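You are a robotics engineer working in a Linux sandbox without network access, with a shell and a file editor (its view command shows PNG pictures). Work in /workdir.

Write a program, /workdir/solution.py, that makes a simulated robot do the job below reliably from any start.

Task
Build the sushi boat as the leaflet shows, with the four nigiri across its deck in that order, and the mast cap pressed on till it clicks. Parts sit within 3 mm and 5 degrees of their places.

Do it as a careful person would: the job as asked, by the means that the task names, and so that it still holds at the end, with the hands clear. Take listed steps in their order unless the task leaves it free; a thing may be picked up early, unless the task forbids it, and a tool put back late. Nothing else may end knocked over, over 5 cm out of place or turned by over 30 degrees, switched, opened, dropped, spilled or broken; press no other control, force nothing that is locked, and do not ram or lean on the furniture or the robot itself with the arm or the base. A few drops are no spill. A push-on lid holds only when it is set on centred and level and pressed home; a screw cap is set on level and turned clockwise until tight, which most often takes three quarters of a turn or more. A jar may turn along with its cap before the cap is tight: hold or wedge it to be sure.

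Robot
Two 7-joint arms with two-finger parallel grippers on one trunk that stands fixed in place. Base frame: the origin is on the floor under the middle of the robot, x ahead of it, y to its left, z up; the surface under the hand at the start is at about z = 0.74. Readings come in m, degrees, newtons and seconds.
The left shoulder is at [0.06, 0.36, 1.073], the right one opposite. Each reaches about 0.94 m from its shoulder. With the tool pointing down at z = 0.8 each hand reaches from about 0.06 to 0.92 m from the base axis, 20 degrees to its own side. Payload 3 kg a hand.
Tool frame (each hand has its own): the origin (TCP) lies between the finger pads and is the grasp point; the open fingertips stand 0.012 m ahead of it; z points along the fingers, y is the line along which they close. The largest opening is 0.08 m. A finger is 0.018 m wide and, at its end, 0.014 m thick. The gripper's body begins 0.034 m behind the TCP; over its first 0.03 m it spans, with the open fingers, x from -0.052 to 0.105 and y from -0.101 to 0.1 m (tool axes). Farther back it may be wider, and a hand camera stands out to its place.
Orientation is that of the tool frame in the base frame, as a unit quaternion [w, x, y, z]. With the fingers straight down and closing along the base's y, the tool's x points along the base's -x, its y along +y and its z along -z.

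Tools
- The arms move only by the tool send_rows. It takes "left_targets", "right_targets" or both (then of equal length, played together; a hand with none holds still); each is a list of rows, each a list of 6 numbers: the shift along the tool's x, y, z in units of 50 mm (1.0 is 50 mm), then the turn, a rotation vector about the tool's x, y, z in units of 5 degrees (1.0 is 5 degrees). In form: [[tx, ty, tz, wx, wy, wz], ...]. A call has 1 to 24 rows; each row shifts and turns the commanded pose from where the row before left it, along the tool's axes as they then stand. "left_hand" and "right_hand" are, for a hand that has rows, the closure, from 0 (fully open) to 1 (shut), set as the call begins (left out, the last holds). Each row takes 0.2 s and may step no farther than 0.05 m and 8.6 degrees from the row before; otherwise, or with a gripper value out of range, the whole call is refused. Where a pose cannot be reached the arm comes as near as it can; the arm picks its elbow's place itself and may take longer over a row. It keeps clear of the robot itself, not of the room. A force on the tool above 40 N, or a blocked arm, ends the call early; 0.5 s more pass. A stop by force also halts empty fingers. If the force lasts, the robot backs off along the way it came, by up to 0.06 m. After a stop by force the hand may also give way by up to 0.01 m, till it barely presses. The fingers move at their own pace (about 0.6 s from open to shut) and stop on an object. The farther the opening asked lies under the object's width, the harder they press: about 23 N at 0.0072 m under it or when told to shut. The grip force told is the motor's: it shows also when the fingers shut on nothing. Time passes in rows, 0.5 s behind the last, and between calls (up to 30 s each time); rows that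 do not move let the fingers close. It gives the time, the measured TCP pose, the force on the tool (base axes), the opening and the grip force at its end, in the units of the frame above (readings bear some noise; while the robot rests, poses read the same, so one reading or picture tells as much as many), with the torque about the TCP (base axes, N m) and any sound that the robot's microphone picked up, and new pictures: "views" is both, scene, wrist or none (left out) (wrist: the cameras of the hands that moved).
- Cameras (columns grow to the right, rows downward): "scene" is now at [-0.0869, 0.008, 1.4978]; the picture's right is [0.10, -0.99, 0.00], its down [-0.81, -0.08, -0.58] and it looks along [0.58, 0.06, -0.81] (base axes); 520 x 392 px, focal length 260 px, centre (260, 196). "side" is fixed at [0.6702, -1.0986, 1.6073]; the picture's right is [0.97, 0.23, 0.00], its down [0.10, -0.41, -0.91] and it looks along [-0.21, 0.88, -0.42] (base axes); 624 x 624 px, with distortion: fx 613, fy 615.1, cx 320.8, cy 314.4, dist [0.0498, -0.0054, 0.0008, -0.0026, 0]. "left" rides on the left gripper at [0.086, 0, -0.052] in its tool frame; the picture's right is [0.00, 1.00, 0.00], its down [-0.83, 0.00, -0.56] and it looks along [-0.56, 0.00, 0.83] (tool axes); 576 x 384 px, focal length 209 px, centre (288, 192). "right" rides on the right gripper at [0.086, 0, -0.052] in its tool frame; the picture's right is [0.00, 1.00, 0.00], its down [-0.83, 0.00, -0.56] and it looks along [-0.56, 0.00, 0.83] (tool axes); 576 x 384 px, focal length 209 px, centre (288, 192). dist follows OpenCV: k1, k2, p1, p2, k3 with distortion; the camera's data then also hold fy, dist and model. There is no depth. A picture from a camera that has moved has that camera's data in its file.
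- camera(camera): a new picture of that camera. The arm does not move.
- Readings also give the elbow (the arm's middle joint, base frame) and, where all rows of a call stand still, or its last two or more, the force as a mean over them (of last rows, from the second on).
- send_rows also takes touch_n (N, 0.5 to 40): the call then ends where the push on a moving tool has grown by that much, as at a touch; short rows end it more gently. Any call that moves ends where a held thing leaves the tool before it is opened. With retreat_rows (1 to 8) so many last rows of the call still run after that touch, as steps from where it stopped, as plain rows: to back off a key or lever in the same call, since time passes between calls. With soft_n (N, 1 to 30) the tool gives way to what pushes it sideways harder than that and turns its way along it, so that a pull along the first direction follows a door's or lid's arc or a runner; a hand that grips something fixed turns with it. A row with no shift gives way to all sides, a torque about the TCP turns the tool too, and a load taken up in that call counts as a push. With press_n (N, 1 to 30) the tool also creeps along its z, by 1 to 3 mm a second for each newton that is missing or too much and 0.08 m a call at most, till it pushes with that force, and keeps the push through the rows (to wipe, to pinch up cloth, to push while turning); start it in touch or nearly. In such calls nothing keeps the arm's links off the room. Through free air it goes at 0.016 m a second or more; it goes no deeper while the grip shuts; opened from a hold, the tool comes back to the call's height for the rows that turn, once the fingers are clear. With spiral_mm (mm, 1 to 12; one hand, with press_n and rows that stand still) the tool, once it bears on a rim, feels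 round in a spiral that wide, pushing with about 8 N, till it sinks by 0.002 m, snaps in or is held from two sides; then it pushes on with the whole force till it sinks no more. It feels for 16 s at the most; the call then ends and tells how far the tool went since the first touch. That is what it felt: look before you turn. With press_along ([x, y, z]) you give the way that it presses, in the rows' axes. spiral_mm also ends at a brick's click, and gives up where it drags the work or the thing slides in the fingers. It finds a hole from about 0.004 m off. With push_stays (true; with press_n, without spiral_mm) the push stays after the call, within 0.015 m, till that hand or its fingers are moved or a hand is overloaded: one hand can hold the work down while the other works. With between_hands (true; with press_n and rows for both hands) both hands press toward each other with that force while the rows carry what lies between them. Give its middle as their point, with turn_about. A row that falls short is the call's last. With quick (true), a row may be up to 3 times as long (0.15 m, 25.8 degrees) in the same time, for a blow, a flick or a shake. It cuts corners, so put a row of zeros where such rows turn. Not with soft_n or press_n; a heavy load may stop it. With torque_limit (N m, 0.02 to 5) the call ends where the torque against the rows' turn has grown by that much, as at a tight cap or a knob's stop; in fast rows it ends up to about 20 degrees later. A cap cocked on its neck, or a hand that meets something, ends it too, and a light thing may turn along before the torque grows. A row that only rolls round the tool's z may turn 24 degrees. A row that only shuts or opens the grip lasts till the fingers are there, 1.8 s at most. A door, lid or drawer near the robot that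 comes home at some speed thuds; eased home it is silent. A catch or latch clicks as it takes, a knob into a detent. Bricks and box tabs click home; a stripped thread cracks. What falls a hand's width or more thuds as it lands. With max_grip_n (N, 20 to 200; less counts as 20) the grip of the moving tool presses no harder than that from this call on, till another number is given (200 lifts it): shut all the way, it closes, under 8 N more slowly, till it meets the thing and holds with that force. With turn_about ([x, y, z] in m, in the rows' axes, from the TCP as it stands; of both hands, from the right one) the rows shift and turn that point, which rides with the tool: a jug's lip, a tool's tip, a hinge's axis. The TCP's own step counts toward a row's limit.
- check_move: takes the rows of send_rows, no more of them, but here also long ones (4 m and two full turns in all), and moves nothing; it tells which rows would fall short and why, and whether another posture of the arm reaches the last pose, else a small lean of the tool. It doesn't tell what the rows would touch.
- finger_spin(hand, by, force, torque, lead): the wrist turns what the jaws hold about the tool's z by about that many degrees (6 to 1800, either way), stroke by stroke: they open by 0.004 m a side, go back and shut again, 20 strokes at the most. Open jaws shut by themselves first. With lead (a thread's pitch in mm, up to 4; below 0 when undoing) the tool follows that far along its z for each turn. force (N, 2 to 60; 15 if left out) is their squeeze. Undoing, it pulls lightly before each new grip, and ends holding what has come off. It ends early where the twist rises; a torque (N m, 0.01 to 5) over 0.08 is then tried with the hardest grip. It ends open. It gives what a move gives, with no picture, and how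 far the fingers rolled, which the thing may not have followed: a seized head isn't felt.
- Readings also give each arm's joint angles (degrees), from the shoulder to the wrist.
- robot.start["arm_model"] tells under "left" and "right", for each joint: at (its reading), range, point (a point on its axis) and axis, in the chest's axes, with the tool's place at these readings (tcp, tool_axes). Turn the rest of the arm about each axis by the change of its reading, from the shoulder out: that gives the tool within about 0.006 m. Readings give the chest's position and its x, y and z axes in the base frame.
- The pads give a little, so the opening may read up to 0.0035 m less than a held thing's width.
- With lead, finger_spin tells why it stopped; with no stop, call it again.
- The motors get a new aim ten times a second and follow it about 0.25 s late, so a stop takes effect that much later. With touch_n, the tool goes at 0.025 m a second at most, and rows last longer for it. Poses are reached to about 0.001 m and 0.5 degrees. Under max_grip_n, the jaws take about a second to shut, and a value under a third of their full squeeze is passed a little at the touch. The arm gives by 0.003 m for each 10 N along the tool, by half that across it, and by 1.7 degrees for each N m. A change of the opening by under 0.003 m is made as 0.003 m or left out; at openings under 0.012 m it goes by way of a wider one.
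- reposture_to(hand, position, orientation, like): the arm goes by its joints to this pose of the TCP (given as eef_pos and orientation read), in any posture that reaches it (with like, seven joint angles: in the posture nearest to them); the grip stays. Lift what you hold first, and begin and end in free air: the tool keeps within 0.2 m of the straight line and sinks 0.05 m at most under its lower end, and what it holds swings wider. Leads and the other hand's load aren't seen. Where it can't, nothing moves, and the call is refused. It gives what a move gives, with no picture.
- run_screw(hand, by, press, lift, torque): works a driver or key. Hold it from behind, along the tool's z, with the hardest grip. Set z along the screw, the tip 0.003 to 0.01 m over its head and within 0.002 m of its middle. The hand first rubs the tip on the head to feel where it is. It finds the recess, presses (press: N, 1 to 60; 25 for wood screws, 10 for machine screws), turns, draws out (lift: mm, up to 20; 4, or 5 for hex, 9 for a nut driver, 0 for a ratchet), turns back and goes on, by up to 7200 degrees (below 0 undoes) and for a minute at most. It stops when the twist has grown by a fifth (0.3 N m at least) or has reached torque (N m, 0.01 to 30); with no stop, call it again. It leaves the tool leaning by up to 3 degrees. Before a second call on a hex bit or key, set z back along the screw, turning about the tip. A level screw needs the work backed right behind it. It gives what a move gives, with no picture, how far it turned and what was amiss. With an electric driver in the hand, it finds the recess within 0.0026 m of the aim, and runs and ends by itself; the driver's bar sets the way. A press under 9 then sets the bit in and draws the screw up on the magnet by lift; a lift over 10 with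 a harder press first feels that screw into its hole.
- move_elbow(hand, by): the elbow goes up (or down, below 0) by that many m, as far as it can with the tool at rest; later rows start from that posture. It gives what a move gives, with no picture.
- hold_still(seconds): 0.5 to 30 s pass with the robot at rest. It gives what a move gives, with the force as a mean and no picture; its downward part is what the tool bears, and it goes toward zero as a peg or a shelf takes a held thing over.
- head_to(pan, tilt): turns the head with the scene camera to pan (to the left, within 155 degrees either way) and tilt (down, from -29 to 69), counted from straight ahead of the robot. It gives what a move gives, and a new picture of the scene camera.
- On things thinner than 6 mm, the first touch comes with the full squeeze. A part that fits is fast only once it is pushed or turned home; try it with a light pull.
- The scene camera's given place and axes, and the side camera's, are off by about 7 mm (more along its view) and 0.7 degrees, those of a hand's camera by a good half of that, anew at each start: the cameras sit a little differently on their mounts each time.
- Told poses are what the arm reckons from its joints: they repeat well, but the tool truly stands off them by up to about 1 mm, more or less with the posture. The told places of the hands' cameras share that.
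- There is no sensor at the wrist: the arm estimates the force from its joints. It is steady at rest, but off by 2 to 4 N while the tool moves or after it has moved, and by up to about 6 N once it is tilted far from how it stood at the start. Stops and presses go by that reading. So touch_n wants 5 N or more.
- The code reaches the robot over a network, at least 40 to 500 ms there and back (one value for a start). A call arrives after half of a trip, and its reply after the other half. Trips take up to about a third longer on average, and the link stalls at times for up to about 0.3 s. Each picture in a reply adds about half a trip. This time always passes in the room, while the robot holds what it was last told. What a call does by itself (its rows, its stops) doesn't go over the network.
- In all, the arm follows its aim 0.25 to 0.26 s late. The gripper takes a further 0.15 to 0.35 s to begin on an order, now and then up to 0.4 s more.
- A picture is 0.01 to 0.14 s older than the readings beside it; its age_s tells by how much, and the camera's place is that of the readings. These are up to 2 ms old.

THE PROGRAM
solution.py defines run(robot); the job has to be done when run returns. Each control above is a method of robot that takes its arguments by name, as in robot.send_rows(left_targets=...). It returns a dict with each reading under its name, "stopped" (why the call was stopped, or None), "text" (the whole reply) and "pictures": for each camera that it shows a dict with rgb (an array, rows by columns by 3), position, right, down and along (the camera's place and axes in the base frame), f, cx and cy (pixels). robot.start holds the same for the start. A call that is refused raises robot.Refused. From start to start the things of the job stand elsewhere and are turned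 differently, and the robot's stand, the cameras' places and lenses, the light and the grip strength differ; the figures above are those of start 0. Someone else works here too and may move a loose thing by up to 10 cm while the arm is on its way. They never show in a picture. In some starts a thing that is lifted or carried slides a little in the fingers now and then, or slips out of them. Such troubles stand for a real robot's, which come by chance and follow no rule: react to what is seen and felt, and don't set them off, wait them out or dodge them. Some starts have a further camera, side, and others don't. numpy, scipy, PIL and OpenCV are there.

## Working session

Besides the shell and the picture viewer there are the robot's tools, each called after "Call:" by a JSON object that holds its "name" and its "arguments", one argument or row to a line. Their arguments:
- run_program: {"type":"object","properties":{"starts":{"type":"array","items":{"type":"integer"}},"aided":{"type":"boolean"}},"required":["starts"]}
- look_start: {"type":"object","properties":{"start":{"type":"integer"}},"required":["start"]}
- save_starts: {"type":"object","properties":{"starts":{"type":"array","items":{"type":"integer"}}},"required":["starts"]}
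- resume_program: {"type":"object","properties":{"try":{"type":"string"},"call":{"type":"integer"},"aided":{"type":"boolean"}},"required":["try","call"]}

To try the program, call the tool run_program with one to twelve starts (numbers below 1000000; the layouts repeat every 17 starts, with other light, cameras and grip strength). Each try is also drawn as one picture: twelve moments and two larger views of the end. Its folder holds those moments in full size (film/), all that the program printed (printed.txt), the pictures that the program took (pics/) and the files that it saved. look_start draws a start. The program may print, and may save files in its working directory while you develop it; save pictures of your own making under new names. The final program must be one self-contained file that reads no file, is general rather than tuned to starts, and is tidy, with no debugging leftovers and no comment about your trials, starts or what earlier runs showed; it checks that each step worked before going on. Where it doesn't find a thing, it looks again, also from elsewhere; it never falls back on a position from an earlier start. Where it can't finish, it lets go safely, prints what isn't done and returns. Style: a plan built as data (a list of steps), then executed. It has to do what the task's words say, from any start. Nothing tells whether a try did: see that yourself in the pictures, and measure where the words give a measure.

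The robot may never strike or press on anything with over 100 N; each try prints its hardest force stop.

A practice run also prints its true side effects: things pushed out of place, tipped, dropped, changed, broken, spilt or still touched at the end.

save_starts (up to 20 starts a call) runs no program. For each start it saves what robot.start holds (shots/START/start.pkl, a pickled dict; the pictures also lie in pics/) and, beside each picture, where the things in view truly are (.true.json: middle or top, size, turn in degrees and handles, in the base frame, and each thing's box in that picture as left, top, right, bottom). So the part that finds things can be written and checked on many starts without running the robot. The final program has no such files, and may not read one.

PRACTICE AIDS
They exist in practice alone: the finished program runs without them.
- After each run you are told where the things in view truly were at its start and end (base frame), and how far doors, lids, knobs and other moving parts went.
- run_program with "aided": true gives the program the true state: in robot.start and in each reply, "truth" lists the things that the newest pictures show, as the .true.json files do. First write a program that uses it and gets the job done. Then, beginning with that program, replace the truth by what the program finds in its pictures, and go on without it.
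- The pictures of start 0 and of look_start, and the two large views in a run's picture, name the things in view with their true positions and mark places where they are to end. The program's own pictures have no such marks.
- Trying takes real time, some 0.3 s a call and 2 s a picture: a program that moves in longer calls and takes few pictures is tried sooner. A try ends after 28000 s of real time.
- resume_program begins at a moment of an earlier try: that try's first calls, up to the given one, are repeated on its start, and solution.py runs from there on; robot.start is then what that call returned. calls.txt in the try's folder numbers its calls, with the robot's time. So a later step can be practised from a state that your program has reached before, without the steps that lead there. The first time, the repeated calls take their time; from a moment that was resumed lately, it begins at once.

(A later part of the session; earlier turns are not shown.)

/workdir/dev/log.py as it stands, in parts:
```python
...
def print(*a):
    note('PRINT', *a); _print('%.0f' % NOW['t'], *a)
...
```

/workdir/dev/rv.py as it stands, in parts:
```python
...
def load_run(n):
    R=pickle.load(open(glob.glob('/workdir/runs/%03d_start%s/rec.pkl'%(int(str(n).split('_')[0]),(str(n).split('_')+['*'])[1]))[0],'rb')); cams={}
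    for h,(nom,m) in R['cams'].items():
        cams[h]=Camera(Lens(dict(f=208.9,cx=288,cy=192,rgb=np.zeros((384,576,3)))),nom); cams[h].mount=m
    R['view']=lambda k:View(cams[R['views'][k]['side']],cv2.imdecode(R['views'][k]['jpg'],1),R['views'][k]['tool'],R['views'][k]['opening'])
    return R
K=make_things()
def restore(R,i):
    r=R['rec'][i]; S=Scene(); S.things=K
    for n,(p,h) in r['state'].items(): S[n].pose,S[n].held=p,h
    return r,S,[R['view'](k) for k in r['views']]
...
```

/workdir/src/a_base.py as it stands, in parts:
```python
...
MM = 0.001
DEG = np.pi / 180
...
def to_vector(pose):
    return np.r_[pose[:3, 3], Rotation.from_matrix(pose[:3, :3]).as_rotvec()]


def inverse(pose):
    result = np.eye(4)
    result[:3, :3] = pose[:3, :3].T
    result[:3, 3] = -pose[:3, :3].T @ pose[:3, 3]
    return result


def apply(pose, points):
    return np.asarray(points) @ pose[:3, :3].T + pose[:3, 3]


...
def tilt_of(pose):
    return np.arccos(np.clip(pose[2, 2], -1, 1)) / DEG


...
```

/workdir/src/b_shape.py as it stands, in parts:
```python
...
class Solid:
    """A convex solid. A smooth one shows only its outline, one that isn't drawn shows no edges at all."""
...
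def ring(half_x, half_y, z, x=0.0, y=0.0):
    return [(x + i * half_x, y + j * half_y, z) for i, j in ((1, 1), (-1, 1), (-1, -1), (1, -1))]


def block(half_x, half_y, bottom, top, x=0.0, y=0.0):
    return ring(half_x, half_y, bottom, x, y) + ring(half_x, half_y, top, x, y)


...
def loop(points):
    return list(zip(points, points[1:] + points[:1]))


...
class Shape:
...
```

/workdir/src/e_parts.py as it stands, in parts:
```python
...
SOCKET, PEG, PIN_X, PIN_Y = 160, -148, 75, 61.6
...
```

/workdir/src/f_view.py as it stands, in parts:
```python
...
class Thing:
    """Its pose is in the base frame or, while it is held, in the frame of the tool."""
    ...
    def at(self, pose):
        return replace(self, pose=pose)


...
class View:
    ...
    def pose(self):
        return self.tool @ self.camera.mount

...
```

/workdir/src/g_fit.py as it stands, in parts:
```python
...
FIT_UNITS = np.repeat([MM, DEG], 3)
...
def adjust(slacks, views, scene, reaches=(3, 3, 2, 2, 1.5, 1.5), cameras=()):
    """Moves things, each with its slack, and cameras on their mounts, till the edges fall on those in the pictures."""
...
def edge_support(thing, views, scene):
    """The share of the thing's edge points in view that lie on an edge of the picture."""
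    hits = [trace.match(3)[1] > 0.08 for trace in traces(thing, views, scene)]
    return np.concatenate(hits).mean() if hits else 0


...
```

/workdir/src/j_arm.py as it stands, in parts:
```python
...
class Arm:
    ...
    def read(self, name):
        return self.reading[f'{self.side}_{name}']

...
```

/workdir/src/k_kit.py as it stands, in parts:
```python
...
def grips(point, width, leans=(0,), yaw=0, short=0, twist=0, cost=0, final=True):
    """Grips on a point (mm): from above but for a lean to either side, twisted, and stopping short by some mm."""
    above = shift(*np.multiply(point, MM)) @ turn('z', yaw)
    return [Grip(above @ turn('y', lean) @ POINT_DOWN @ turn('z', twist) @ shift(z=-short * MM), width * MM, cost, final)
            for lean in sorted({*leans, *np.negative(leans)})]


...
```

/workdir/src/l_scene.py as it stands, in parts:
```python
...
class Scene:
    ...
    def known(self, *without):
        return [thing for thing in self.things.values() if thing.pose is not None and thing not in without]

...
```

```bash
cd /workdir && cat src/a_base.py src/e_parts.py dev/log.py dev/sum.sh dev/rv.py
```

```text
"""Builds the sushi boat with two arms, guided by the cameras on the hands.

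Each part is a small solid model. Colour proposes where a part may lie, and fitting the model's edges
to the pictures gives its pose. Grips and paths are chosen by trying them against all the models.
"""
import itertools
from collections import Counter
from collections.abc import Callable
from contextlib import suppress
from dataclasses import dataclass, field, replace
from functools import cached_property, lru_cache
from operator import attrgetter, itemgetter

import cv2
import numpy as np
from scipy.linalg import block_diag
from scipy.ndimage import gaussian_filter1d
from scipy.spatial import ConvexHull, cKDTree
from scipy.spatial.transform import Rotation

MM = 0.001
DEG = np.pi / 180
TABLE = 0.74
UP = np.array([0.0, 0.0, 1.0])


class Setback(Exception):
    """A step cannot go on as planned."""


# ---------------------------------------------------------------- poses (4 x 4 matrices)

def shift(x=0.0, y=0.0, z=0.0):
    pose = np.eye(4)
    pose[:3, 3] = x, y, z
    return pose


def turn(axis, degrees):
    pose = np.eye(4)
    pose[:3, :3] = Rotation.from_euler(axis, degrees, degrees=True).as_matrix()
    return pose


def from_axes(position, axes):
    pose = shift(*position)
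    pose[:3, :3] = Rotation.from_matrix(np.array(axes).T).as_matrix()
    return pose


def from_vector(vector):
    """The pose given by a shift and a rotation vector."""
    pose = shift(*vector[:3])
    pose[:3, :3] = Rotation.from_rotvec(vector[3:]).as_matrix()
    return pose


def to_vector(pose):
    return np.r_[pose[:3, 3], Rotation.from_matrix(pose[:3, :3]).as_rotvec()]


def inverse(pose):
    result = np.eye(4)
    result[:3, :3] = pose[:3, :3].T
    result[:3, 3] = -pose[:3, :3].T @ pose[:3, 3]
    return result


def apply(pose, points):
    return np.asarray(points) @ pose[:3, :3].T + pose[:3, 3]


def apart(first, second):
    """Distance (m) and angle (degrees) between two poses."""
    vector = to_vector(inverse(first) @ second)
    return np.linalg.norm(vector[:3]), np.linalg.norm(vector[3:]) / DEG


def line(start, end, stride, swing):
    """Poses from start to end, both included, in steps of at most stride (m) and swing (degrees)."""
    distance, angle = apart(start, end)
    count = int(np.ceil(max(distance / stride, angle / swing, 1)))
    vector = to_vector(inverse(start) @ end)
    return [start @ from_vector(vector * k / count) for k in range(count + 1)]


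def raised(pose, height):
    return shift(z=height) @ pose


def tilt_of(pose):
    return np.arccos(np.clip(pose[2, 2], -1, 1)) / DEG


def unit(vectors):
    vectors = np.asarray(vectors, float)
    return vectors / np.maximum(np.linalg.norm(vectors, axis=-1, keepdims=True), 1e-12)


POINT_DOWN = turn('y', 180)


# ---------------------------------------------------------------- the models

HULL_TOP = 52
SOCKET, PEG, PIN_X, PIN_Y = 160, -148, 75, 61.6


def hull_shape():
    """The origin is the middle of the recess, level with the top; x points to the bow."""
    side = [(-180, 50), (-140, 64.2), (-90, 73.2), (0, 76.3), (90, 73.2), (150, 58.3), (210, 34.4), (260, 5.3)]
    flank = [(-105, 48), (-105, 70.5), *side[2:5], (105, 69.5), (105, 48)]
    slabs = [mirrored(side[:2] + flank[1:2]), mirrored(flank[5:6] + side[5:]), flank, [(x, -y) for x, y in flank]]
    solids = [Solid(prism(slab, -12, 0), 'pine', drawn=False) for slab in slabs]
    solids += [Solid(prism(mirrored(side), -14, -12), 'pine', drawn=False),
               Solid(prism(mirrored(side), -HULL_TOP, -14), 'walnut', drawn=False),
               Solid(block(10, 10, 0, 8, PEG) + ring(8, 8, 10, PEG), 'pine'),
               Solid(block(16, 16, 0, 14, SOCKET), 'walnut'),
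               Solid([(x, y, z) for x, z in ((216, 0), (247, 0), (272, 28), (258, 35)) for y in (-6, 6)], drawn=False)]
    solids += [Solid(lathe([(2.9, 0), (2.9, 8.8), (1.9, 10)], x, y), smooth=True)
               for x in (-PIN_X, PIN_X) for y in (-PIN_Y, PIN_Y)]
    lines = (loop(prism(mirrored(side), 0)) + loop(ring(105, 48, 0)) + loop(ring(105, 48, -12))
             + loop(ring(6.2, 6.2, 14, SOCKET)))
    return Shape(solids, lines, spacing=5)


def deck_shape():
    solids = [Solid(block(104.3, 47.2, 2, 12), 'green'), Solid(block(102.3, 45.2, 0, 2), 'green', drawn=False)]
    solids += [Solid(block(3.9, 35, 13, 28, x), 'walnut') for x in (-100.3, 100.3)]
    return Shape(solids, spacing=4)


def railing_shape():
    return Shape([Solid(block(87, 6, 17, 25), 'red'), Solid(block(83.8, 6, 0, 17), 'red')], spacing=4)


def cabin_shape():
    return Shape([Solid(block(22, 22, 0, 38), 'pine'), Solid(block(8, 8, 38, 44) + ring(6, 6, 46), 'pine')])


def roof_shape():
    return Shape([Solid(block(27, 27, 0, 10) + ring(4, 4, 26), 'blue'),
                  Solid(lathe([(3.2, 26), (3.2, 28), (0.5, 33)]), 'brass', smooth=True)])


def nigiri_shape(colour):
    """An arch of topping along y on a rounded block of rice."""
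    top = [(29.8 * u, 25.5 - 6.5 * u * u) for u in np.linspace(-1, 1, 7)]
    under = [(29.8 * u, 19.4 - 5.9 * u * u) for u in np.linspace(-1, 1, 7)]
    solids = [Solid([(x, y, z) for x in (-13, 13) for y, z in top[k:k + 2] + under[k:k + 2]], colour, drawn=False)
              for k in range(6)]
    solids.append(Solid(ring(9, 20.2, 0) + block(11.7, 20.2, 3, 20) + block(9, 23, 3, 20), 'rice', smooth=True))
    if colour == 'omelette':
        solids.append(Solid(block(13.5, 5, 18, 26) + ring(11.3, 5, 2), 'walnut', drawn=False))
    lines = [edge for x in (-13, 13) for edge in loop([(x, y, z) for y, z in top + under[::-1]])]
    lines += [((-13, y, z), (13, y, z)) for y, z in (top[0], top[-1], under[0], under[-1])]
    return Shape(solids, lines)


def mast_shape():
    return Shape([Solid(ring(4, 4, 0) + block(6, 6, 2.5, 75), 'walnut'), Solid(block(8.9, 8.9, 75, 80), 'walnut'),
                  Solid(block(4, 4, 80, 167) + ring(3, 3, 171), 'walnut'),
                  Solid(lathe([(3.05, 171), (3.05, 179.7), (1.75, 181)]), 'brass', smooth=True)])


def sail_shape():
    solids = [Solid(block(46, 7, z, z + 8.3), 'walnut') for z in (0, 77.7)]
    solids += [Solid(block(42, 6.8, 8.3, 21), 'blue'), Solid(block(42, 6.8, 21, 77.7), 'cloth')]
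    solids += [Solid(block(8, 0.2, 54.5, 70.5, 27 * side, 6.8 * side), 'red', drawn=False) for side in (-1, 1)]
    return Shape(solids, loop(ring(4.4, 4.4, 86)))


def cap_shape():
    knob = [(7.5, 11), (9.2, 14), (9.4, 17), (8.2, 20), (5.1, 23.5), (0.5, 27)]
    return Shape([Solid(lathe([(8, 0), (8, 11)]), 'brass', smooth=True), Solid(lathe(knob), 'brass', smooth=True)],
                 spacing=2)


def stand_shape():
    return Shape([Solid(block(50.5, 62, 0, 26), 'oak'), Solid(block(4, 4, 26, 50, -8, 45), drawn=False)], spacing=5)


def slate_shape():
    return Shape([Solid(block(115, 45, 0, 12), 'slate')], spacing=5)


def leaflet_shape():
    """A board that leans back along y, with its prop behind it."""
    face = [(-210, -96.5, 2), (210, -96.5, 2), (210, 96.5, 267), (-210, 96.5, 267)]
    back = [(x, y + 2, z - 2) for x, y, z in face]
    prop = back + [(x, 98.5, 0) for x in (-210, 210)]
    return Shape([Solid(face + back, 'paper', drawn=False), Solid(prop, drawn=False)], loop(face), spacing=10)


@lru_cache(maxsize=None)
def hand_shape(opening, margin, whole=True):
    """The gripper in its tool frame, grown by the margin except at the pads."""
    solids = [Solid(ring(19 + margin, 101 + margin, margin - 34) + ring(25 + margin, 103 + margin, -104)
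                    + ring(32 + margin, 25, -90))]
    if whole:
        camera = [(94 + margin, margin - 50), (106 + margin, -68), (88, -84), (30, -102), (30, margin - 87)]
        solids += [Solid([(x, side * (12 + margin), z) for x, z in camera for side in (-1, 1)]),
                   Solid(block(11 + margin, 16 + margin, -80, margin - 44, x=-41)),
                   Solid(block(44 + margin, 67 + margin, -140, -104, y=23)),
                   Solid(block(44 + margin, 44 + margin, -190, -104))]
    sections = [[(9, 0, 13.2, 12.3 + margin / 2 * whole), (9, 0, 14.7, -7)], [(10, 6, 14.7, -7), (11, 6, 22.6, -19), (11, 3, 26, -34)]]
    for side, section in itertools.product((-1, 1), sections):
        solids.append(Solid([(i * (half + margin / 2), side * (opening / 2 + y), z)
                             for half, inner, outer, z in section for i in (-1, 1)
                             for y in (inner, outer + margin / 2)]))
    return Shape(solids)


# ---- development logging (not part of the final program)
import pickle, time, traceback
DBG = []
LOG = []
REC = []
SEEN = {}
NOW = {'truth': None, 't': 0}
def note(*a):
    LOG.append('%6.1f ' % NOW['t'] + ' '.join(str(x) for x in a))
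def vec(v):
    return '[' + ' '.join('%.1f' % x for x in v) + ']'
TN = {'hull': 'boat hull', 'deck': 'bamboo deck', 'cabin': 'boat cabin', 'roof': 'cabin roof', 'railing': 'boat railing', 'other railing': 'boat railing',
      'mast': 'boat mast', 'sail': 'boat sail', 'cap': 'mast cap', 'slate': 'sushi slate', **{n: n + ' nigiri' for n in NIGIRI}}
def vs_truth(thing, pose):
    m = apply(pose, thing.shape.middle)
    c = [t for t in NOW['truth'] or [] if t['name'] == TN.get(thing.name)]
    if not c:
        return ''
    t = min(c, key=lambda t: np.linalg.norm(m - t['centre']))
    d = (m - t['centre']) / MM
    if thing.name == 'hull':
        d[2] = (pose[2, 3] - 0.792) / MM
    per = 360 / min(thing.folds, 4)
    return 'err' + vec(d) + ' yaw%.1f tilt%.0f/%s' % ((np.arctan2(pose[1, 0], pose[0, 0]) / DEG - t['yaw'] + per / 2) % per - per / 2, tilt_of(pose), t.get('tilt'))
class Spy:
    def __init__(self, robot):
        self.r = robot; self.start = robot.start; self.Refused = robot.Refused; self.n = 0
    def __getattr__(self, name):
        def call(**k):
            self.n += 1
            try:
                rep = getattr(self.r, name)(**k)
            except self.Refused as e:
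                note('REFUSED', name, str(e)[:150]); raise
            NOW['t'] = rep.get('time_s', NOW['t']); NOW['call'] = self.n
            if k.get('views'):
                NOW['truth'] = rep.get('truth')
                busy = [TN.get(a.load.name) for a in NOW['b'].arms if a.load] + [NOW.get('last')]
                NOW['last'] = busy[0]
                for t in NOW['truth'] or []:
                    was = SEEN.get(t['name'])
                    if was and t['name'] not in busy and t['name'] != 'boat railing' and np.linalg.norm(np.subtract(was, t['centre'])) > 0.0025:
                        note('TRUTH', t['name'], 'moved', vec(np.subtract(t['centre'], was) / MM))
                    SEEN[t['name']] = t['centre']
            if rep.get('stopped') and 'as much as was asked' not in rep['stopped'] or rep.get('heard'):
                side = 'left' if 'left_targets' in k or k.get('hand') == 'left' else 'right'
                note('  stop:', str(rep.get('stopped'))[:60], 'heard', rep.get('heard'), 'F', vec(rep[side + '_contact_force']))
            return rep
        return call
def wrap(cls, name, before=None, after=None):
    f = getattr(cls, name)
    def g(*a, **k):
        if before: before(*a, **k)
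        r = f(*a, **k)
        if after: after(r, *a, **k)
        return r
    setattr(cls, name, g)
VIEWS = []
def _pic(v, arm, *a):
    v.k = len(VIEWS); VIEWS.append(dict(side=arm.side, jpg=cv2.imencode('.png', v.rgb)[1], tool=v.tool, told=camera_pose(arm.reading['pictures'][arm.side]), read=arm.pose, opening=arm.opening, truth=NOW['truth'], t=NOW['t'], call=NOW.get('call')))
wrap(Arm, 'take_picture', after=_pic)
_track = track
def track(thing, slack, views, scene):
    p = thing.pose; s0 = edge_support(thing, views, scene); s = _track(thing, slack, views, scene); NOW['fit'] = (p, thing.pose, s, s0); return s
def state(b):
    return {n: (t.pose, t.held) for n, t in b.scene.things.items()}
def _refit0(b, thing, slack, views):
    REC.append(dict(kind='refit', name=thing.name, slack=slack, views=[v.k for v in views], state=state(b)))
def delta(thing, p, q):
    return vec(np.r_[(apply(q @ inverse(p), thing.at(p).pivot) - thing.at(p).pivot) / MM, to_vector(q @ inverse(p))[3:] / DEG])
def _refit(r, b, thing, slack, views):
    p, q, s, s0 = NOW['fit']; REC[-1]['result'] = (q, s)
    note(' #%d' % (len(REC) - 1), thing.name, 'held' * thing.held, '%.2f>%.2f' % (s0, s), '' if r else 'REJECTED', delta(thing, p, q), vs_truth(thing, views[-1].tool @ p if thing.held else q))
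wrap(Builder, 'refit', _refit0, _refit)
def _load0(b, arm, view):
    NOW['prior'] = arm.load.pose
    REC.append(dict(kind='load', name=arm.load.name, views=[view.k], state=state(b), ref=NOW['ref']))
def _load(r, b, arm, view):
    thing = arm.load; p = NOW['prior']; REC[-1]['result'] = (thing.pose, 0); took = thing.pose is not p
    note(' #%d' % (len(REC) - 1), thing.name, 'held %.2f' % edge_support(thing.at(p), [view], b.scene.known()), vs_truth(thing, view.tool @ p),
         *(['SLID %.2f' % edge_support(thing, [view], b.scene.known()), delta(thing, p, thing.pose), vs_truth(thing, view.tool @ thing.pose)] if took else []))
wrap(Builder, 'refit_load', _load0, _load)
wrap(Arm, 'squeeze_gently', after=lambda r, a, *x: note('  squeezed', '%.1f/%.1f' % (a.opening / MM, a.read('finger_force'))))
def _spot0(b, thing, views, *a):
    DBG.clear(); NOW['was'] = thing.pose
    REC.append(dict(kind='spot', name=thing.name, args=a, views=[v.k for v in views], state=state(b)))
def _spot(r, b, thing, views, *a):
    d = [x for x in DBG if x[1] is thing.pose]; REC[-1]['result'] = (thing.pose if r else None, 0)
    mv = np.linalg.norm(thing.middle - thing.at(NOW['was']).middle) / MM if r and NOW['was'] is not None else 0
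    note(' #%d spot' % (len(REC) - 1), thing.name, len(views), 'views', ('ratio%.2f sup%.2f moved%.0f ' % (d[0][2] / d[0][3], d[0][4], mv) + vs_truth(thing, thing.pose)) if r else 'NOT FOUND')
    if mv > 12: print('moved:', thing.name, round(mv), 'at', NOW['t'])
wrap(Builder, 'spot', _spot0, _spot)
wrap(Builder, 'approach', lambda b, t, h: note('APPROACH', t.name, h.arm.side, 'cost%.1f' % h.cost, 'w%.0f open%.0f' % (h.grip.width / MM, h.opening / MM), 'lean%.0f' % (180 - tilt_of(h.tool)), vec(h.grip.pose[:3, 3] / MM), 'call', NOW.get('call')))
wrap(Builder, 'grasp', lambda b, t, h: (note('GRASP', t.name), NOW.update(ref=len(VIEWS) + 1)), lambda r, b, t, h: note('  gap%.1f force%.1f' % (h.arm.opening / MM, h.arm.read('finger_force')), 'in hand', delta(t, inverse(h.grip.pose), t.pose)))
wrap(Builder, 'park', lambda b, a, *x: note('PARK', a.load.name))
wrap(Builder, 'insert', lambda b, a, s: note('INSERT', s.part, 'call', NOW.get('call')))
wrap(Builder, 'search', lambda b, t, *x: note('SEARCH', t.name))
wrap(Builder, 'lower', lambda b, *x: NOW.update(pecks=len(SETTLE)), lambda r, b, a, p, *x: note('  lowered', r, 'pecks', len(SETTLE) - NOW['pecks'], 'at', vec(to_vector(inverse(p) @ a.pose @ a.load.pose) / FIT_UNITS)))
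wrap(Builder, 'shows', after=lambda r, b, t, *v: note('  shows', r, 'v%d %.2f col%.3f' % (v[-1].k, edge_support(t, v, b.scene.known()), Search(t, v, b.scene.known(t)).scores(t.pose[None])[0][0] / len(v))))
wrap(Arm, 'move', lambda a, *x, **k: NOW.update(f0=a.read('contact_force')), lambda r, a, g, *x, **k: r or note('  touch', vec((a.pose - g)[:3, 3] / MM), 'F', vec(NOW['f0']), vec(a.read('contact_force'))))
wrap(Builder, 'recover', lambda b: note('RECOVER'))
def _rel(b, a, o):
    note('RELEASE', a.load.name, 'F', vec(a.read('contact_force')))
wrap(Builder, 'release', _rel)
wrap(Builder, 'in_place', after=lambda r, b, s, *x: note('IN PLACE' if r else 'NOT IN PLACE', s.part))
wrap(Arm, 'press', after=lambda r, a, f: note('press', f, vec(a.pose[:3, 3] / MM), a.sounds))
def _settle0(a, goal):
    NOW['n0'] = NOW.get('call')
wrap(Arm, 'settle', _settle0, lambda r, a, goal: SETTLE.append((NOW['call'] - NOW['n0'], *to_vector(inverse(goal) @ a.pose) / FIT_UNITS)))
SETTLE = []
_print = print
def print(*a):
    note('PRINT', *a); _print('%.0f' % NOW['t'], *a)
_Builder_init = Builder.__init__
def _init(b, robot):
    _Builder_init(b, robot); NOW['b'] = b
Builder.__init__ = _init
_run = run
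def run(robot):
    t0 = time.process_time()
    try:
        _run(Spy(robot))
    except Exception:
        _print(traceback.format_exc()[-1200:])
    finally:
        b = NOW['b']
        open('log.txt', 'w').write('\n'.join(LOG) + '\n')
        start = {k: v for k, v in robot.start.items() if k != 'pictures'}
        pickle.dump(dict(views=VIEWS, rec=REC, settle=SETTLE, start=start, cams={a.side: (a.camera.nominal, a.camera.mount) for a in b.arms}, end=state(b)), open('rec.pkl', 'wb'))
        _print('cpu %.0f s, %d pictures' % (time.process_time() - t0, len(VIEWS)))
# sum.sh RUN: the noteworthy lines of each log
for d in /workdir/runs/$1_start*; do echo "== $d $(grep -c 'IN PLACE' $d/log.txt) placed, pecks $(grep -o 'pecks [0-9]*' $d/log.txt | cut -d' ' -f2 | tr '\n' ' ')"; egrep "SLID|REJECTED|NOT |shows False|REFUSED|lowered False|TRUTH|thud" $d/log.txt | sed -E 's/ yaw[^ ]* tilt[^ ]*//g' | cut -c1-${2:-130} | head -${3:-14}; done
"""show recorded fits: rv.py RUN rec... ; draws the result on the views"""
exec(open('/workdir/dev/lib.py').read()); DBG=[]
def load_run(n):
    R=pickle.load(open(glob.glob('/workdir/runs/%03d_start%s/rec.pkl'%(int(str(n).split('_')[0]),(str(n).split('_')+['*'])[1]))[0],'rb')); cams={}
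    for h,(nom,m) in R['cams'].items():
        cams[h]=Camera(Lens(dict(f=208.9,cx=288,cy=192,rgb=np.zeros((384,576,3)))),nom); cams[h].mount=m
    R['view']=lambda k:View(cams[R['views'][k]['side']],cv2.imdecode(R['views'][k]['jpg'],1),R['views'][k]['tool'],R['views'][k]['opening'])
    return R
K=make_things()
def restore(R,i):
    r=R['rec'][i]; S=Scene(); S.things=K
    for n,(p,h) in r['state'].items(): S[n].pose,S[n].held=p,h
    return r,S,[R['view'](k) for k in r['views']]
if __name__=='__main__':
    R=load_run(sys.argv[1]); ims=[]
    for a in sys.argv[2:]:
        if a[0]=='v':
            im=np.ascontiguousarray(R['view'](int(a[1:])).rgb[::-1,::-1,::-1]); ims.append(cv2.resize(im,None,fx=1.35,fy=1.35)); continue
        r,S,V=restore(R,int(a.rstrip('+'))); t=S[r['name']]
        if r['result'][0] is not None: t.pose=r['result'][0]
        for v in (V if a[-1]=='+' else V[-1:]):
            im=draw([v],[t] if t.pose is not None else [],None,1,1.35,S.known()); cv2.putText(im,a+' '+t.name,(30,20),0,.6,(0,255,255),2); ims.append(im)
    while len(ims)%2: ims.append(ims[0]*0)
    cv2.imwrite('/workdir/v/d.png',np.vstack([np.hstack(ims[i:i+2]) for i in range(0,len(ims),2)]))
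```

```bash
cd /workdir && ls runs/028_start9 | head; grep -n "APPROACH mast" runs/028_start9/log.txt | head -3; awk '/APPROACH mast/{f=1} f' runs/028_start9/log.txt | head -60 | cut -c1-150
```

```text
calls.txt
film
film.png
log.txt
pics
printed.txt
rec.pkl
solution.py
264:1113.6 APPROACH mast right cost0.0 w8 open26 lean0 [0.0 0.0 158.0] call 566
351:1446.2 APPROACH mast right cost0.0 w8 open26 lean0 [0.0 0.0 158.0] call 757
358:1574.5 APPROACH mast left cost0.0 w8 open26 lean0 [0.0 0.0 158.0] call 814
1113.6 APPROACH mast right cost0.0 w8 open26 lean0 [0.0 0.0 158.0] call 566
1130.4  #133 mast  0.68>0.61  [-0.0 -0.3 -0.2 0.0 0.0 -2.8] err[-0.2 1.3 -0.0] yaw-2.7 tilt0/0
1130.4   shows True v155 0.56 col0.128
1130.4 GRASP mast
1138.8   shows True v156 0.68 col0.144
1149.8  #134 mast held 0.69 err[-0.6 0.8 -0.9] yaw-0.1 tilt0/0
1149.8   gap8.0 force45.1 in hand [-0.1 -0.1 0.7 0.0 0.0 0.0]
1149.8 INSERT mast call 585
1162.8  #135 mast held 0.83 err[-0.7 1.4 -0.0] yaw0.5 tilt0/0
1162.8  #136 hull  0.55>0.90  [-1.2 0.7 -0.1 0.0 0.2 -0.0] err[-0.8 0.7 -0.1] yaw-0.5 tilt0/0
1169.3  #137 mast held 0.83 err[-0.6 0.8 -0.4] yaw0.7 tilt0/0
1169.3  #138 hull  0.84>0.85  [0.1 0.2 -0.1 -0.0 0.2 -0.0] err[-0.8 0.9 -0.1] yaw-0.5 tilt0/0
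1175.9  #139 mast held 0.78 err[-0.2 1.2 -0.8] yaw0.6 tilt0/0
1175.9  #140 hull  0.85>0.85  [0.0 0.0 -0.2 -0.0 0.3 -0.0] err[-0.7 0.9 -0.2] yaw-0.5 tilt0/0
1183.7   touch [0.1 -0.1 34.8] F [0.7 -0.5 -0.8] [-0.2 -1.5 0.1]
1184.7  #141 mast held 0.75 err[1.3 1.3 -0.2] yaw0.6 tilt0/1
1193.0   touch [0.8 0.8 34.6] F [-0.2 -1.3 -0.6] [-1.6 -0.3 -0.4]
1194.0  #142 mast held 0.76 err[2.1 1.3 -0.3] yaw0.5 tilt0/2
1202.2   touch [-0.1 0.1 34.7] F [0.4 -0.5 -1.4] [-0.8 -1.6 0.7]
1203.2  #143 mast held 0.72 err[2.6 1.1 -0.3] yaw0.5 tilt0/2
1211.5   touch [0.7 0.1 34.5] F [0.1 -0.7 -1.1] [-0.4 -1.6 -0.7]
1212.5  #144 mast held 0.71 err[2.8 0.5 -0.5] yaw0.5 tilt0/2
1220.8   touch [0.1 0.2 34.5] F [0.1 0.6 -0.9] [0.0 -1.5 -1.0]
1221.8  #145 mast held 0.68 err[3.6 0.9 -1.5] yaw0.3 tilt0/3
1230.0   touch [1.3 -0.0 34.4] F [-0.3 -1.1 -0.6] [-0.5 -1.8 0.7]
1231.0  #146 mast held 0.65 err[3.9 0.5 -1.6] yaw0.6 tilt0/3
1239.7   touch [1.2 0.7 34.2] F [0.2 -1.7 -1.8] [-0.5 -0.7 0.0]
1240.8  #147 mast held 0.59 err[4.8 1.0 -0.8] yaw0.2 tilt0/4
1249.2   touch [0.3 0.6 33.9] F [-0.1 -0.1 -0.2] [-0.1 -0.9 0.4]
1250.2  #148 mast held 0.53 err[5.5 0.3 -2.0] yaw0.6 tilt0/4
1258.7   touch [0.5 0.6 34.0] F [0.6 -1.1 -0.6] [0.7 -0.5 -0.2]
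1259.7  #149 mast held 0.64 err[5.6 0.8 -2.0] yaw0.5 tilt1/4
1268.5   touch [1.0 0.4 34.0] F [-2.1 -0.4 -0.8] [-0.4 -2.0 -0.1]
1269.5  #150 mast held 0.57 err[6.0 0.5 -2.0] yaw0.5 tilt0/5
1278.0   touch [0.8 0.3 33.8] F [-0.2 -2.2 -0.4] [-0.2 -0.4 1.2]
1279.2  #151 mast held 0.52 err[6.9 0.8 -2.2] yaw0.5 tilt0/5
1286.2   touch [0.5 0.6 33.5] F [-0.1 -1.6 -1.8] [-0.4 -0.5 -1.4]
1287.2  #152 mast held 0.53 err[7.1 1.1 -2.4] yaw0.6 tilt0/6
1295.7   touch [0.4 0.4 33.6] F [0.1 -0.5 -1.9] [0.7 -0.8 -0.1]
1296.7  #153 mast held 0.49 err[7.7 0.7 -2.4] yaw-0.1 tilt0/6
1303.7   touch [0.7 0.1 33.3] F [-0.1 -1.2 -0.8] [0.5 -1.2 -0.9]
1304.8  #154 mast held 0.51 err[8.0 0.6 -2.7] yaw0.6 tilt0/6
1307.3   touch [1.1 -0.3 38.3] F [0.6 -1.2 -1.1] [-0.9 -1.4 -1.6]
1308.3  #155 mast held 0.46 err[8.6 0.3 -2.2] yaw-0.1 tilt0/7
1309.9   lowered False pecks 14 at [0.9 2.6 30.1 0.3 0.1 0.4]
1309.9 PRINT Setback: the mast did not go home
1309.9 RECOVER
1312.3 INSERT mast call 686
1321.2  #156 mast held 0.42 err[9.7 0.7 -2.8] yaw-0.1 tilt0/7
1321.2  #157 hull  0.78>0.80  [0.1 -0.0 -0.1 0.0 0.1 -0.0] err[-0.7 0.9 -0.0] yaw-0.5 tilt0/0
1327.7  #158 mast held 0.42 err[8.8 0.8 -2.6] yaw-0.2 tilt0/7
1327.7  #159 hull  0.83>0.84  [0.0 -0.0 -0.1 0.0 0.3 0.0] err[-0.7 0.9 -0.1] yaw-0.5 tilt0/0
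1334.5  #160 mast held 0.42 err[9.7 0.7 -2.9] yaw-0.3 tilt0/7
1334.5  #161 hull  0.84>0.86  [0.0 0.0 -0.1 0.0 0.3 -0.0] err[-0.7 0.9 -0.1] yaw-0.5 tilt0/0
1342.5   touch [0.8 0.4 32.5] F [0.5 -1.2 -1.0] [0.5 -0.3 -1.9]
1343.5  #162 mast held 0.42 err[10.2 0.6 -2.1] yaw0.6 tilt0/7
1347.3   touch [1.4 0.3 23.2] F [0.6 -0.3 -1.9] [-0.5 -1.2 0.3]
1348.3  #163 mast held 0.40 err[13.1 -0.0 -3.1] yaw0.6 tilt0/9
1359.0   touch [0.3 0.2 17.5] F [-0.2 -0.3 -2.3] [1.1 -0.4 -0.7]
1360.0  #164 mast held 0.38 err[12.6 0.5 -3.4] yaw-0.0 tilt0/10
```

```bash
cd /workdir && export OMP_NUM_THREADS=1 OPENBLAS_NUM_THREADS=1 && cat dev/lib.py dev/z.py && python dev/rv.py 28_9 140+
```

```text
"""dev helpers: load the sources and the survey data"""
import sys,pickle,time,glob,os
FILES=sorted(glob.glob('/workdir/src/*.py'))
for f in FILES: exec(compile(open(f).read(),f,'exec'))
np.set_printoptions(precision=2,suppress=True,linewidth=200)
STARTS=sorted(int(os.path.basename(f)[1:-4]) for f in glob.glob('/workdir/data/s*.pkl'))
def qpose(r,h):
    q=r[h+'_orientation']; T=shift(*r[h+'_eef_pos']); T[:3,:3]=Rotation.from_quat([q[1],q[2],q[3],q[0]]).as_matrix(); return T
def load_survey(s):
    D=pickle.load(open(f'/workdir/data/s{s}.pkl','rb')); st=D['start']
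    cams={h:Camera(Lens(st['pictures'][h]),inverse(qpose(st,h))@camera_pose(st['pictures'][h])) for h in ('left','right')}
    views=[View(cams[h],p['rgb'],camera_pose(p)@inverse(cams[h].nominal),o) for h,p,o in D['log']]
    return D,cams,views
def draw(views,things,out,cols=3,scale=1.0,scene=None,focus=None,size=(300,300)):
    ims=[]
    for i,v in enumerate(views):
        im=cv2.resize((255*(v.rgb[...,::-1]/255.)**0.8).astype('u1'),None,fx=scale,fy=scale,interpolation=cv2.INTER_CUBIC)
        n=0
        for t in things:
            ix=v.edges_of(t,scene if scene is not None else things)
            if len(ix)<4: continue
            px=v.lens.project(apply(v.frame(t)@t.pose,t.shape.edges.points[ix])); w=Trace(t,v,ix).match(3)[1]
            if t is focus: n=len(ix)
            for p,ww in zip(px,w): cv2.circle(im,tuple(np.round(((p+.5)*scale-.5)*8).astype(int)),5,(0,255,0) if ww>0.08 else (255,0,255),-1,cv2.LINE_AA,3)
        if focus is not None:
            if not n: continue
            c=v.lens.project(apply(v.frame(focus),focus.middle))*scale; im=cv2.getRectSubPix(im,size,(round(c[0])+.5,round(c[1])+.5))
        im=np.ascontiguousarray(im[::-1,::-1]); cv2.putText(im,str(i),(5,20),0,0.6,(0,255,255),2); ims.append(im)
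    while len(ims)%cols: ims.append(ims[0]*0)
    im=np.vstack([np.hstack(ims[i:i+cols]) for i in range(0,len(ims),cols)])
    if out: cv2.imwrite(out,im)
    return im
"""z.py RUN rec[:view] ... : zoomed crops round the tool point with the recorded result drawn (left: plain)"""
exec(open('/workdir/dev/rv.py').read().split("if __name__")[0])
R=load_run(sys.argv[1]); ims=[]
for a in sys.argv[2:]:
    i,k=(a+':-1').split(':')[:2]; r,S,V=restore(R,int(i)); t=S[r['name']]; v=V[int(k)]
    if r['result'][0] is not None: t.pose=r['result'][0]
    im=draw([v],[t]+[x for x in S.known(t) if x.held],None,1,3,S.known()); raw=cv2.resize(v.rgb[::-1,::-1,::-1],None,fx=3,fy=3,interpolation=cv2.INTER_CUBIC)
    ims.append(np.vstack([x[240:760,610:1120] for x in (raw,im)]))
cv2.imwrite('/workdir/v/d.png',np.hstack(ims))
```

View /workdir/v/d.png

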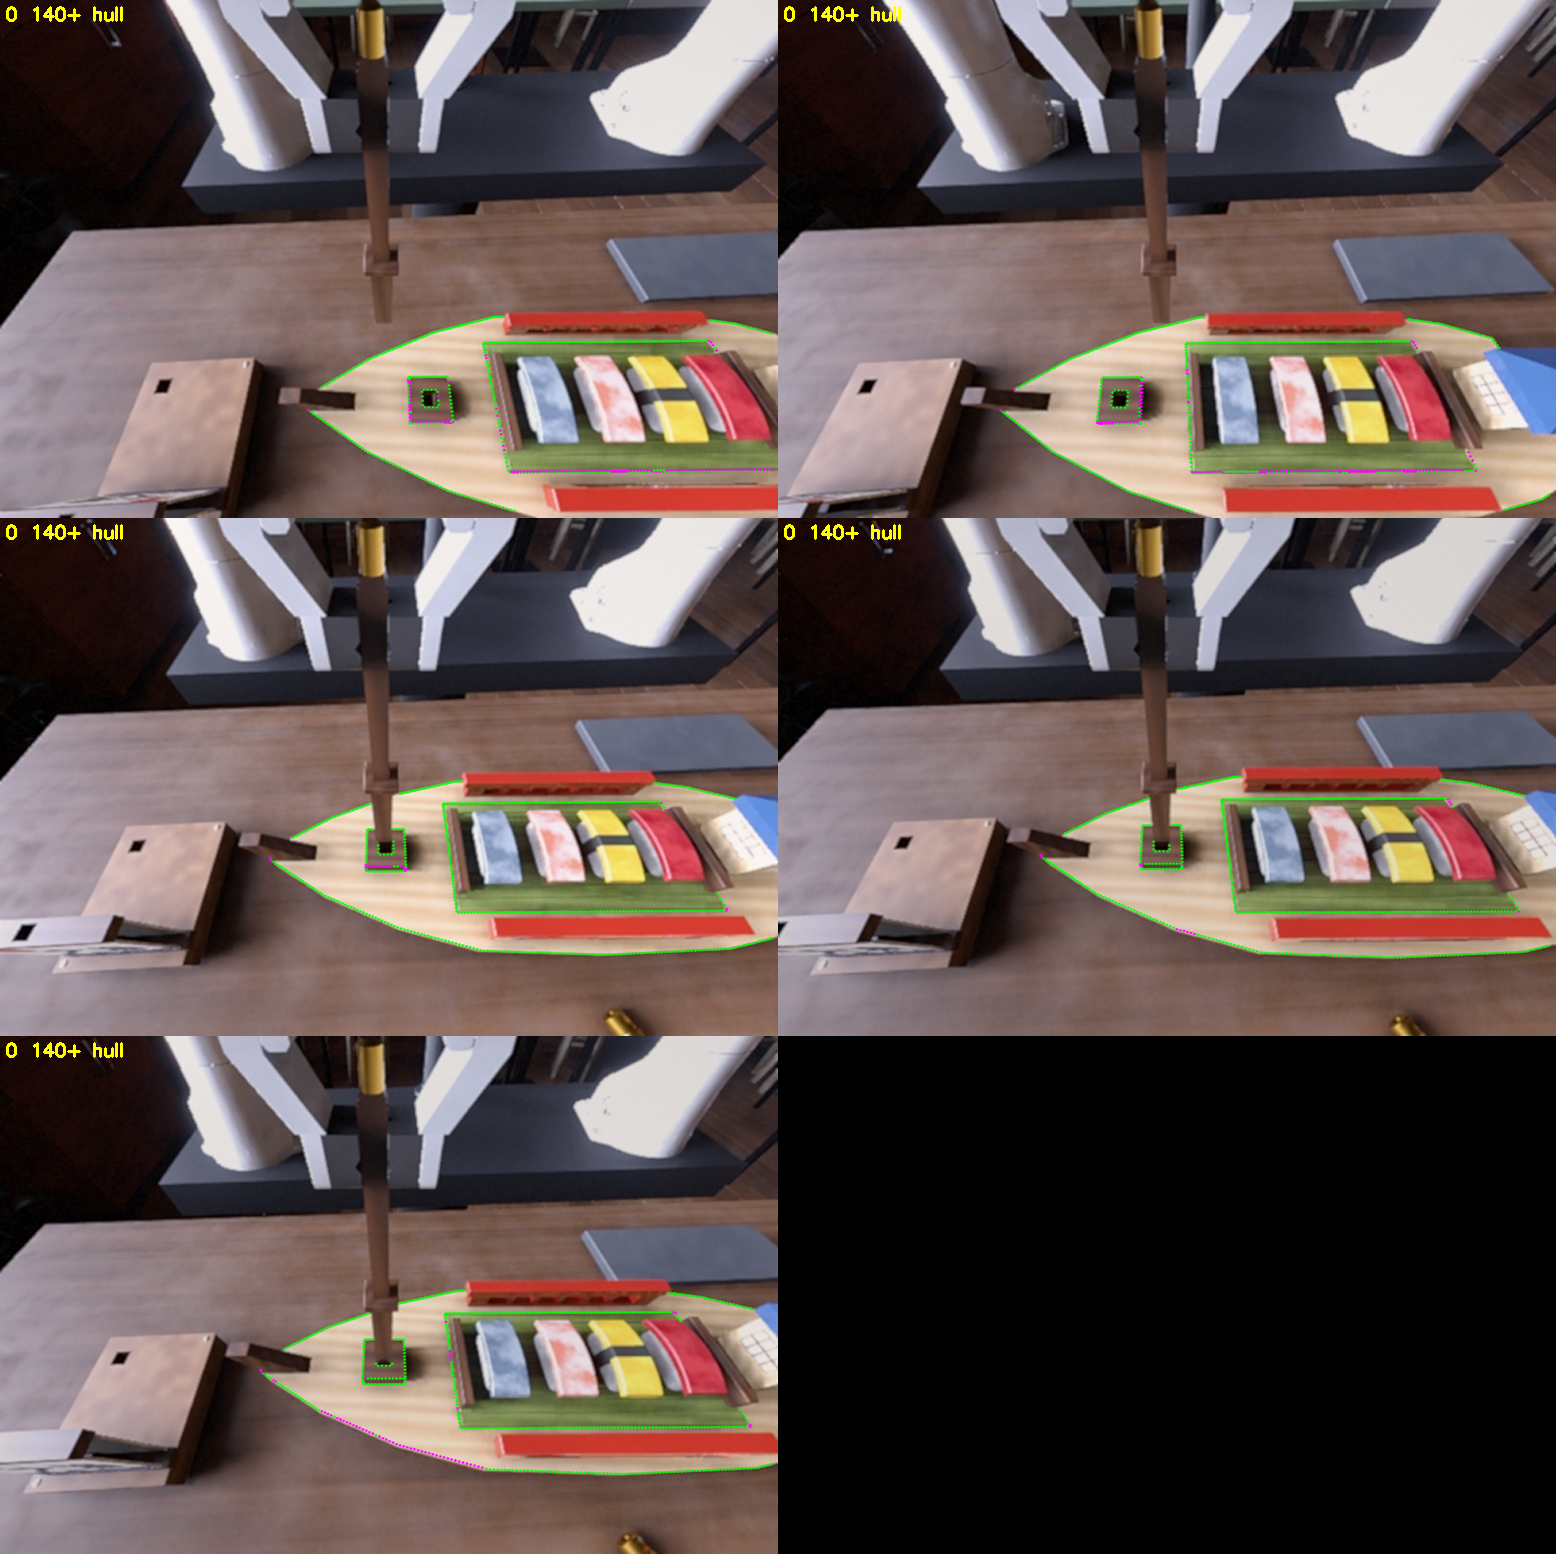

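```bash
cd /workdir && export OMP_NUM_THREADS=1 OPENBLAS_NUM_THREADS=1 && cat > dev/ms.py <<'E'
exec(open('/workdir/dev/rv.py').read().split("if __name__")[0])
for run in sys.argv[1:]:
    R=load_run(run); tr=lambda k,n:next((t for t in R['views'][k]['truth'] or [] if t['name']==n),None)
    recs=[(i,r) for i,r in enumerate(R['rec']) if r['name']=='mast']
    L=[(i,r) for i,r in recs if r['kind']=='load']
    if len(L)<5: continue
    i,r=L[3]; k=r['views'][0]; m=tr(k,'boat mast'); h=tr(k,'boat hull')
    H=R['rec'][i+1]['result'][0]; sock=apply(H,[0.16,0,0])
    last=[tr(v,'boat mast') for v in range(k,len(R['views'])) if tr(v,'boat mast')]
    seated=next((t for t in last if t['centre'][2]<0.8715 and t.get('tilt',0)<3),None)
    T=R['views'][k]['tool']; P=T@r['result'][0]
    if run==sys.argv[1]: print(m,h)
    loc=lambda d:(np.array(d)@T[:3,:3])[:2]/MM
    print(run,R['views'][k]['side'],'mast est-true',loc(apply(P,K['mast'].shape.middle)-m['centre']),'tilt %.2f'%tilt_of(P),'foot est-socket est',loc(P[:3,3]*[1,1,0]-sock*[1,1,0]),
      'socket est-true',loc((sock-seated['centre'])*[1,1,0]) if seated else None,'true mid - true seat',loc((np.array(m['centre'])-seated['centre'])*[1,1,0]) if seated else None, 'loads',len(L))
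E
python dev/ms.py 28_9 28_5 28_7 27_6 27_10 25_8 22_3; ls runs | tr '\n' ' '
```

```text
{'name': 'boat mast', 'centre': [0.503, -0.14, 0.905], 'size': [0.018, 0.018, 0.181], 'yaw': -3.0, 'tilt': 0, 'foot_top_z': [0.814, 0.995]} {'name': 'boat hull', 'centre': [0.508, -0.026, 0.782], 'size': [0.452, 0.152, 0.085], 'yaw': -92.0, 'tilt': 0, 'foot_top_z': [0.74, 0.825]}
28_9 right mast est-true [-0.23 -1.23] tilt 0.17 foot est-socket est [ 0.14 -0.21] socket est-true None true mid - true seat None loads 36
28_5 right mast est-true [-1.56  0.61] tilt 0.44 foot est-socket est [-0.02  1.02] socket est-true [-1.86  0.2 ] true mid - true seat [0. 0.] loads 5
28_7 right mast est-true [ 0.12 -0.52] tilt 0.18 foot est-socket est [ 0.54 -0.67] socket est-true [-0.13  0.12] true mid - true seat [0. 0.] loads 5
27_6 right mast est-true [0.62 0.04] tilt 0.23 foot est-socket est [-0.39 -0.15] socket est-true [-0.24 -0.01] true mid - true seat [-1.    0.05] loads 5
27_10 right mast est-true [0.87 0.68] tilt 0.29 foot est-socket est [-0.1   0.51] socket est-true [0.66 0.5 ] true mid - true seat [0. 0.] loads 5
25_8 left mast est-true [-0.52  0.8 ] tilt 1.69 foot est-socket est [3.01 1.93] socket est-true [0.14 0.34] true mid - true seat [1.06 0.93] loads 10
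002_start8 003_start0 004_start0 005_start1 006_start2 007_start2 008_start2 009_start2 010_start2 011_start4 012_start0 012_start1 012_start10 012_start11 012_start12 012_start2 012_start3 012_start5 012_start6 012_start7 012_start8 012_start9 013_start13 013_start14 013_start15 013_start16 013_start17 013_start21 013_start22 013_start23 013_start25 013_start27 013_start29 013_start30 014_start7 015_start3 016_start3 017_start3 018_start3 019_start3 020_start3 021_start3 022_start3 023_start3 024_start3 025_start10 025_start4 025_start6 025_start8 026_start10 026_start4 026_start6 027_start10 027_start13 027_start5 027_start6 028_start0 028_start13 028_start5 028_start7 028_start9 
```

```bash
cd /workdir && export OMP_NUM_THREADS=1 OPENBLAS_NUM_THREADS=1 && cat > dev/ms.py <<'E'
exec(open('/workdir/dev/rv.py').read().split("if __name__")[0])
SOCK=Shape([Solid(block(16, 16, 0, 14, SOCKET), 'walnut')],loop(ring(6.2, 6.2, 14, SOCKET)),spacing=2)
for run in sys.argv[1:]:
    R=load_run(run)
    L=[i for i,r in enumerate(R['rec']) if r['name']=='mast' and r['kind']=='load']
    r,S,V=restore(R,L[3]+1); m=S['mast']; S['hull'].pose=H=r['result'][0]; T=V[-1].tool
    p0=m.pose; print(run,'in hand',to_vector(inverse(inverse(m.grips[0].pose))@p0)/FIT_UNITS)
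    for vs in [[v] for v in V]+[V]:
        t=m.at(p0); adjust({t:np.diag([0.2,0.2,1,0.5,1.5,1])},vs,S.known(),(3,3,2,2,1.5,1.5,1.5,1.5))
        s=Thing('hull',SOCK,H); adjust({s:np.diag([2,2,.01,.01,.01,.01])},vs,S.known())
        print('   foot',(t.pose-p0)[:3,3]/MM,'rot',to_vector(t.pose@inverse(p0))[3:]/DEG,'sup %.2f'%edge_support(t,vs,S.known()),'socket',(s.middle-apply(H,SOCK.middle))@T[:3,:3]/MM)
E
python dev/ms.py 28_9 28_5 28_7 27_6 27_10 25_8 22_3
```

```text
28_9 in hand [ 41.16  -0.14   4.72  -0.   -15.    -0.01]
   foot [-1.24  0.01  0.15] rot [-0.02 -0.45  0.14] sup 0.82 socket [ 0.02  0.08 -0.  ]
   foot [-1.34  0.2   0.14] rot [-0.08 -0.48  0.16] sup 0.82 socket [ 0.27 -0.17 -0.  ]
   foot [-0.9   0.03  0.13] rot [-0.02 -0.32 -0.06] sup 0.83 socket [-0.42 -0.22  0.  ]
   foot [-1.49  0.2   0.07] rot [-0.1  -0.53 -0.02] sup 0.84 socket [-0.19 -0.34  0.  ]
   foot [-1.33  0.04  0.04] rot [-0.03 -0.47  0.04] sup 0.79 socket [-0.13 -0.08  0.  ]
   foot [-1.3   0.14  0.13] rot [-0.07 -0.45  0.04] sup 0.82 socket [-0.12 -0.15  0.  ]
28_5 in hand [ 41.67   0.11   6.01  -0.   -15.     0.01]
   foot [ 0.72 -0.18  0.81] rot [ 0.09  0.26 -0.32] sup 0.80 socket [0.11 0.54 0.  ]
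   foot [-1.53 -0.16  0.14] rot [ 0.06 -0.55  0.07] sup 0.73 socket [ 0.15 -0.03 -0.  ]
   foot [ 0.89 -0.38  0.82] rot [ 0.15  0.32 -0.01] sup 0.82 socket [-0.   -0.22 -0.  ]
   foot [ 0.94 -0.37  0.79] rot [ 0.16  0.35 -0.53] sup 0.82 socket [-0.08  0.    0.  ]
   foot [ 0.07 -0.21  0.97] rot [ 0.09  0.03 -0.35] sup 0.77 socket [-0.11 -0.05  0.  ]
   foot [ 0.56 -0.36  0.96] rot [0.14 0.21 0.37] sup 0.80 socket [ 0.04 -0.01 -0.  ]
28_7 in hand [ 41.46   0.42   5.24  -0.   -15.    -0.  ]
   foot [-0.92 -0.09 -0.04] rot [ 0.05 -0.33  0.13] sup 0.77 socket [-0.09  0.4  -0.  ]
   foot [-1.39 -0.01 -0.08] rot [ 0.01 -0.5   0.15] sup 0.79 socket [0.06 0.07 0.  ]
   foot [-0.58  0.09 -0.07] rot [-0.03 -0.2   0.19] sup 0.77 socket [-0.25  0.2  -0.  ]
   foot [-0.52  0.16 -0.08] rot [-0.06 -0.18  0.23] sup 0.74 socket [-0.33  0.15 -0.  ]
   foot [-0.39  0.24 -0.08] rot [-0.08 -0.13  0.26] sup 0.76 socket [-0.08 -0.   -0.  ]
   foot [-0.93 -0.01 -0.06] rot [ 0.01 -0.31  0.61] sup 0.76 socket [-0.17  0.12 -0.  ]
27_6 in hand [ 41.27   0.16   4.35  -0.   -15.     0.  ]
   foot [-1.34  0.02 -0.13] rot [ 0.03 -0.48 -0.02] sup 0.82 socket [-0.13  0.09  0.  ]
   foot [-1.32  0.01 -0.07] rot [ 0.03 -0.46  0.03] sup 0.84 socket [-0.24 -0.29  0.  ]
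   foot [-1.62 -0.   -0.  ] rot [ 0.03 -0.57  0.03] sup 0.82 socket [-0.22  0.03  0.  ]
   foot [-1.72  0.01  0.03] rot [ 0.03 -0.61  0.02] sup 0.78 socket [-0.38 -0.2   0.  ]
   foot [-1.47  0.01 -0.05] rot [ 0.04 -0.5  -0.13] sup 0.82 socket [-0.23 -0.12  0.  ]
27_10 in hand [ 40.4   -0.18   5.71  -0.01 -15.    -0.  ]
   foot [-1.11  0.04  0.3 ] rot [ 0.06 -0.4  -0.03] sup 0.78 socket [ 0.33  0.1  -0.  ]
   foot [-1.05  0.2   0.3 ] rot [-0.   -0.37  0.11] sup 0.82 socket [-0.34 -0.18  0.  ]
   foot [-1.43  0.09  0.25] rot [ 0.03 -0.51  0.03] sup 0.83 socket [ 0.06 -0.02 -0.  ]
   foot [-1.68 -0.06  0.26] rot [ 0.1  -0.6   0.18] sup 0.81 socket [-0.33 -0.16  0.  ]
   foot [-1.2   0.04  0.32] rot [ 0.08 -0.41 -0.03] sup 0.82 socket [-0.16 -0.07  0.  ]
25_8 in hand [ 41.88  -0.1    5.9   -0.01 -15.     0.  ]
   foot [2.26 0.23 0.21] rot [-0.06  0.82  0.06] sup 0.79 socket [-0.38  0.07  0.  ]
   foot [1.31 0.16 0.19] rot [0.01 0.48 0.07] sup 0.78 socket [-0.46 -0.06 -0.  ]
   foot [1.79 0.16 0.19] rot [0.   0.66 0.17] sup 0.79 socket [-0.09 -0.    0.  ]
   foot [1.7  0.2  0.21] rot [-0.    0.62  0.08] sup 0.78 socket [-0.39  0.08  0.  ]
   foot [1.88 0.12 0.25] rot [0.03 0.71 0.18] sup 0.79 socket [-0.33  0.02  0.  ]Traceback (most recent call last):
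  File "/workdir/dev/ms.py", line 6, in <module>
    r,S,V=restore(R,L[3]+1); m=S['mast']; S['hull'].pose=H=r['result'][0]; T=V[-1].tool
                    ~^^^
IndexError: list index out of range
```

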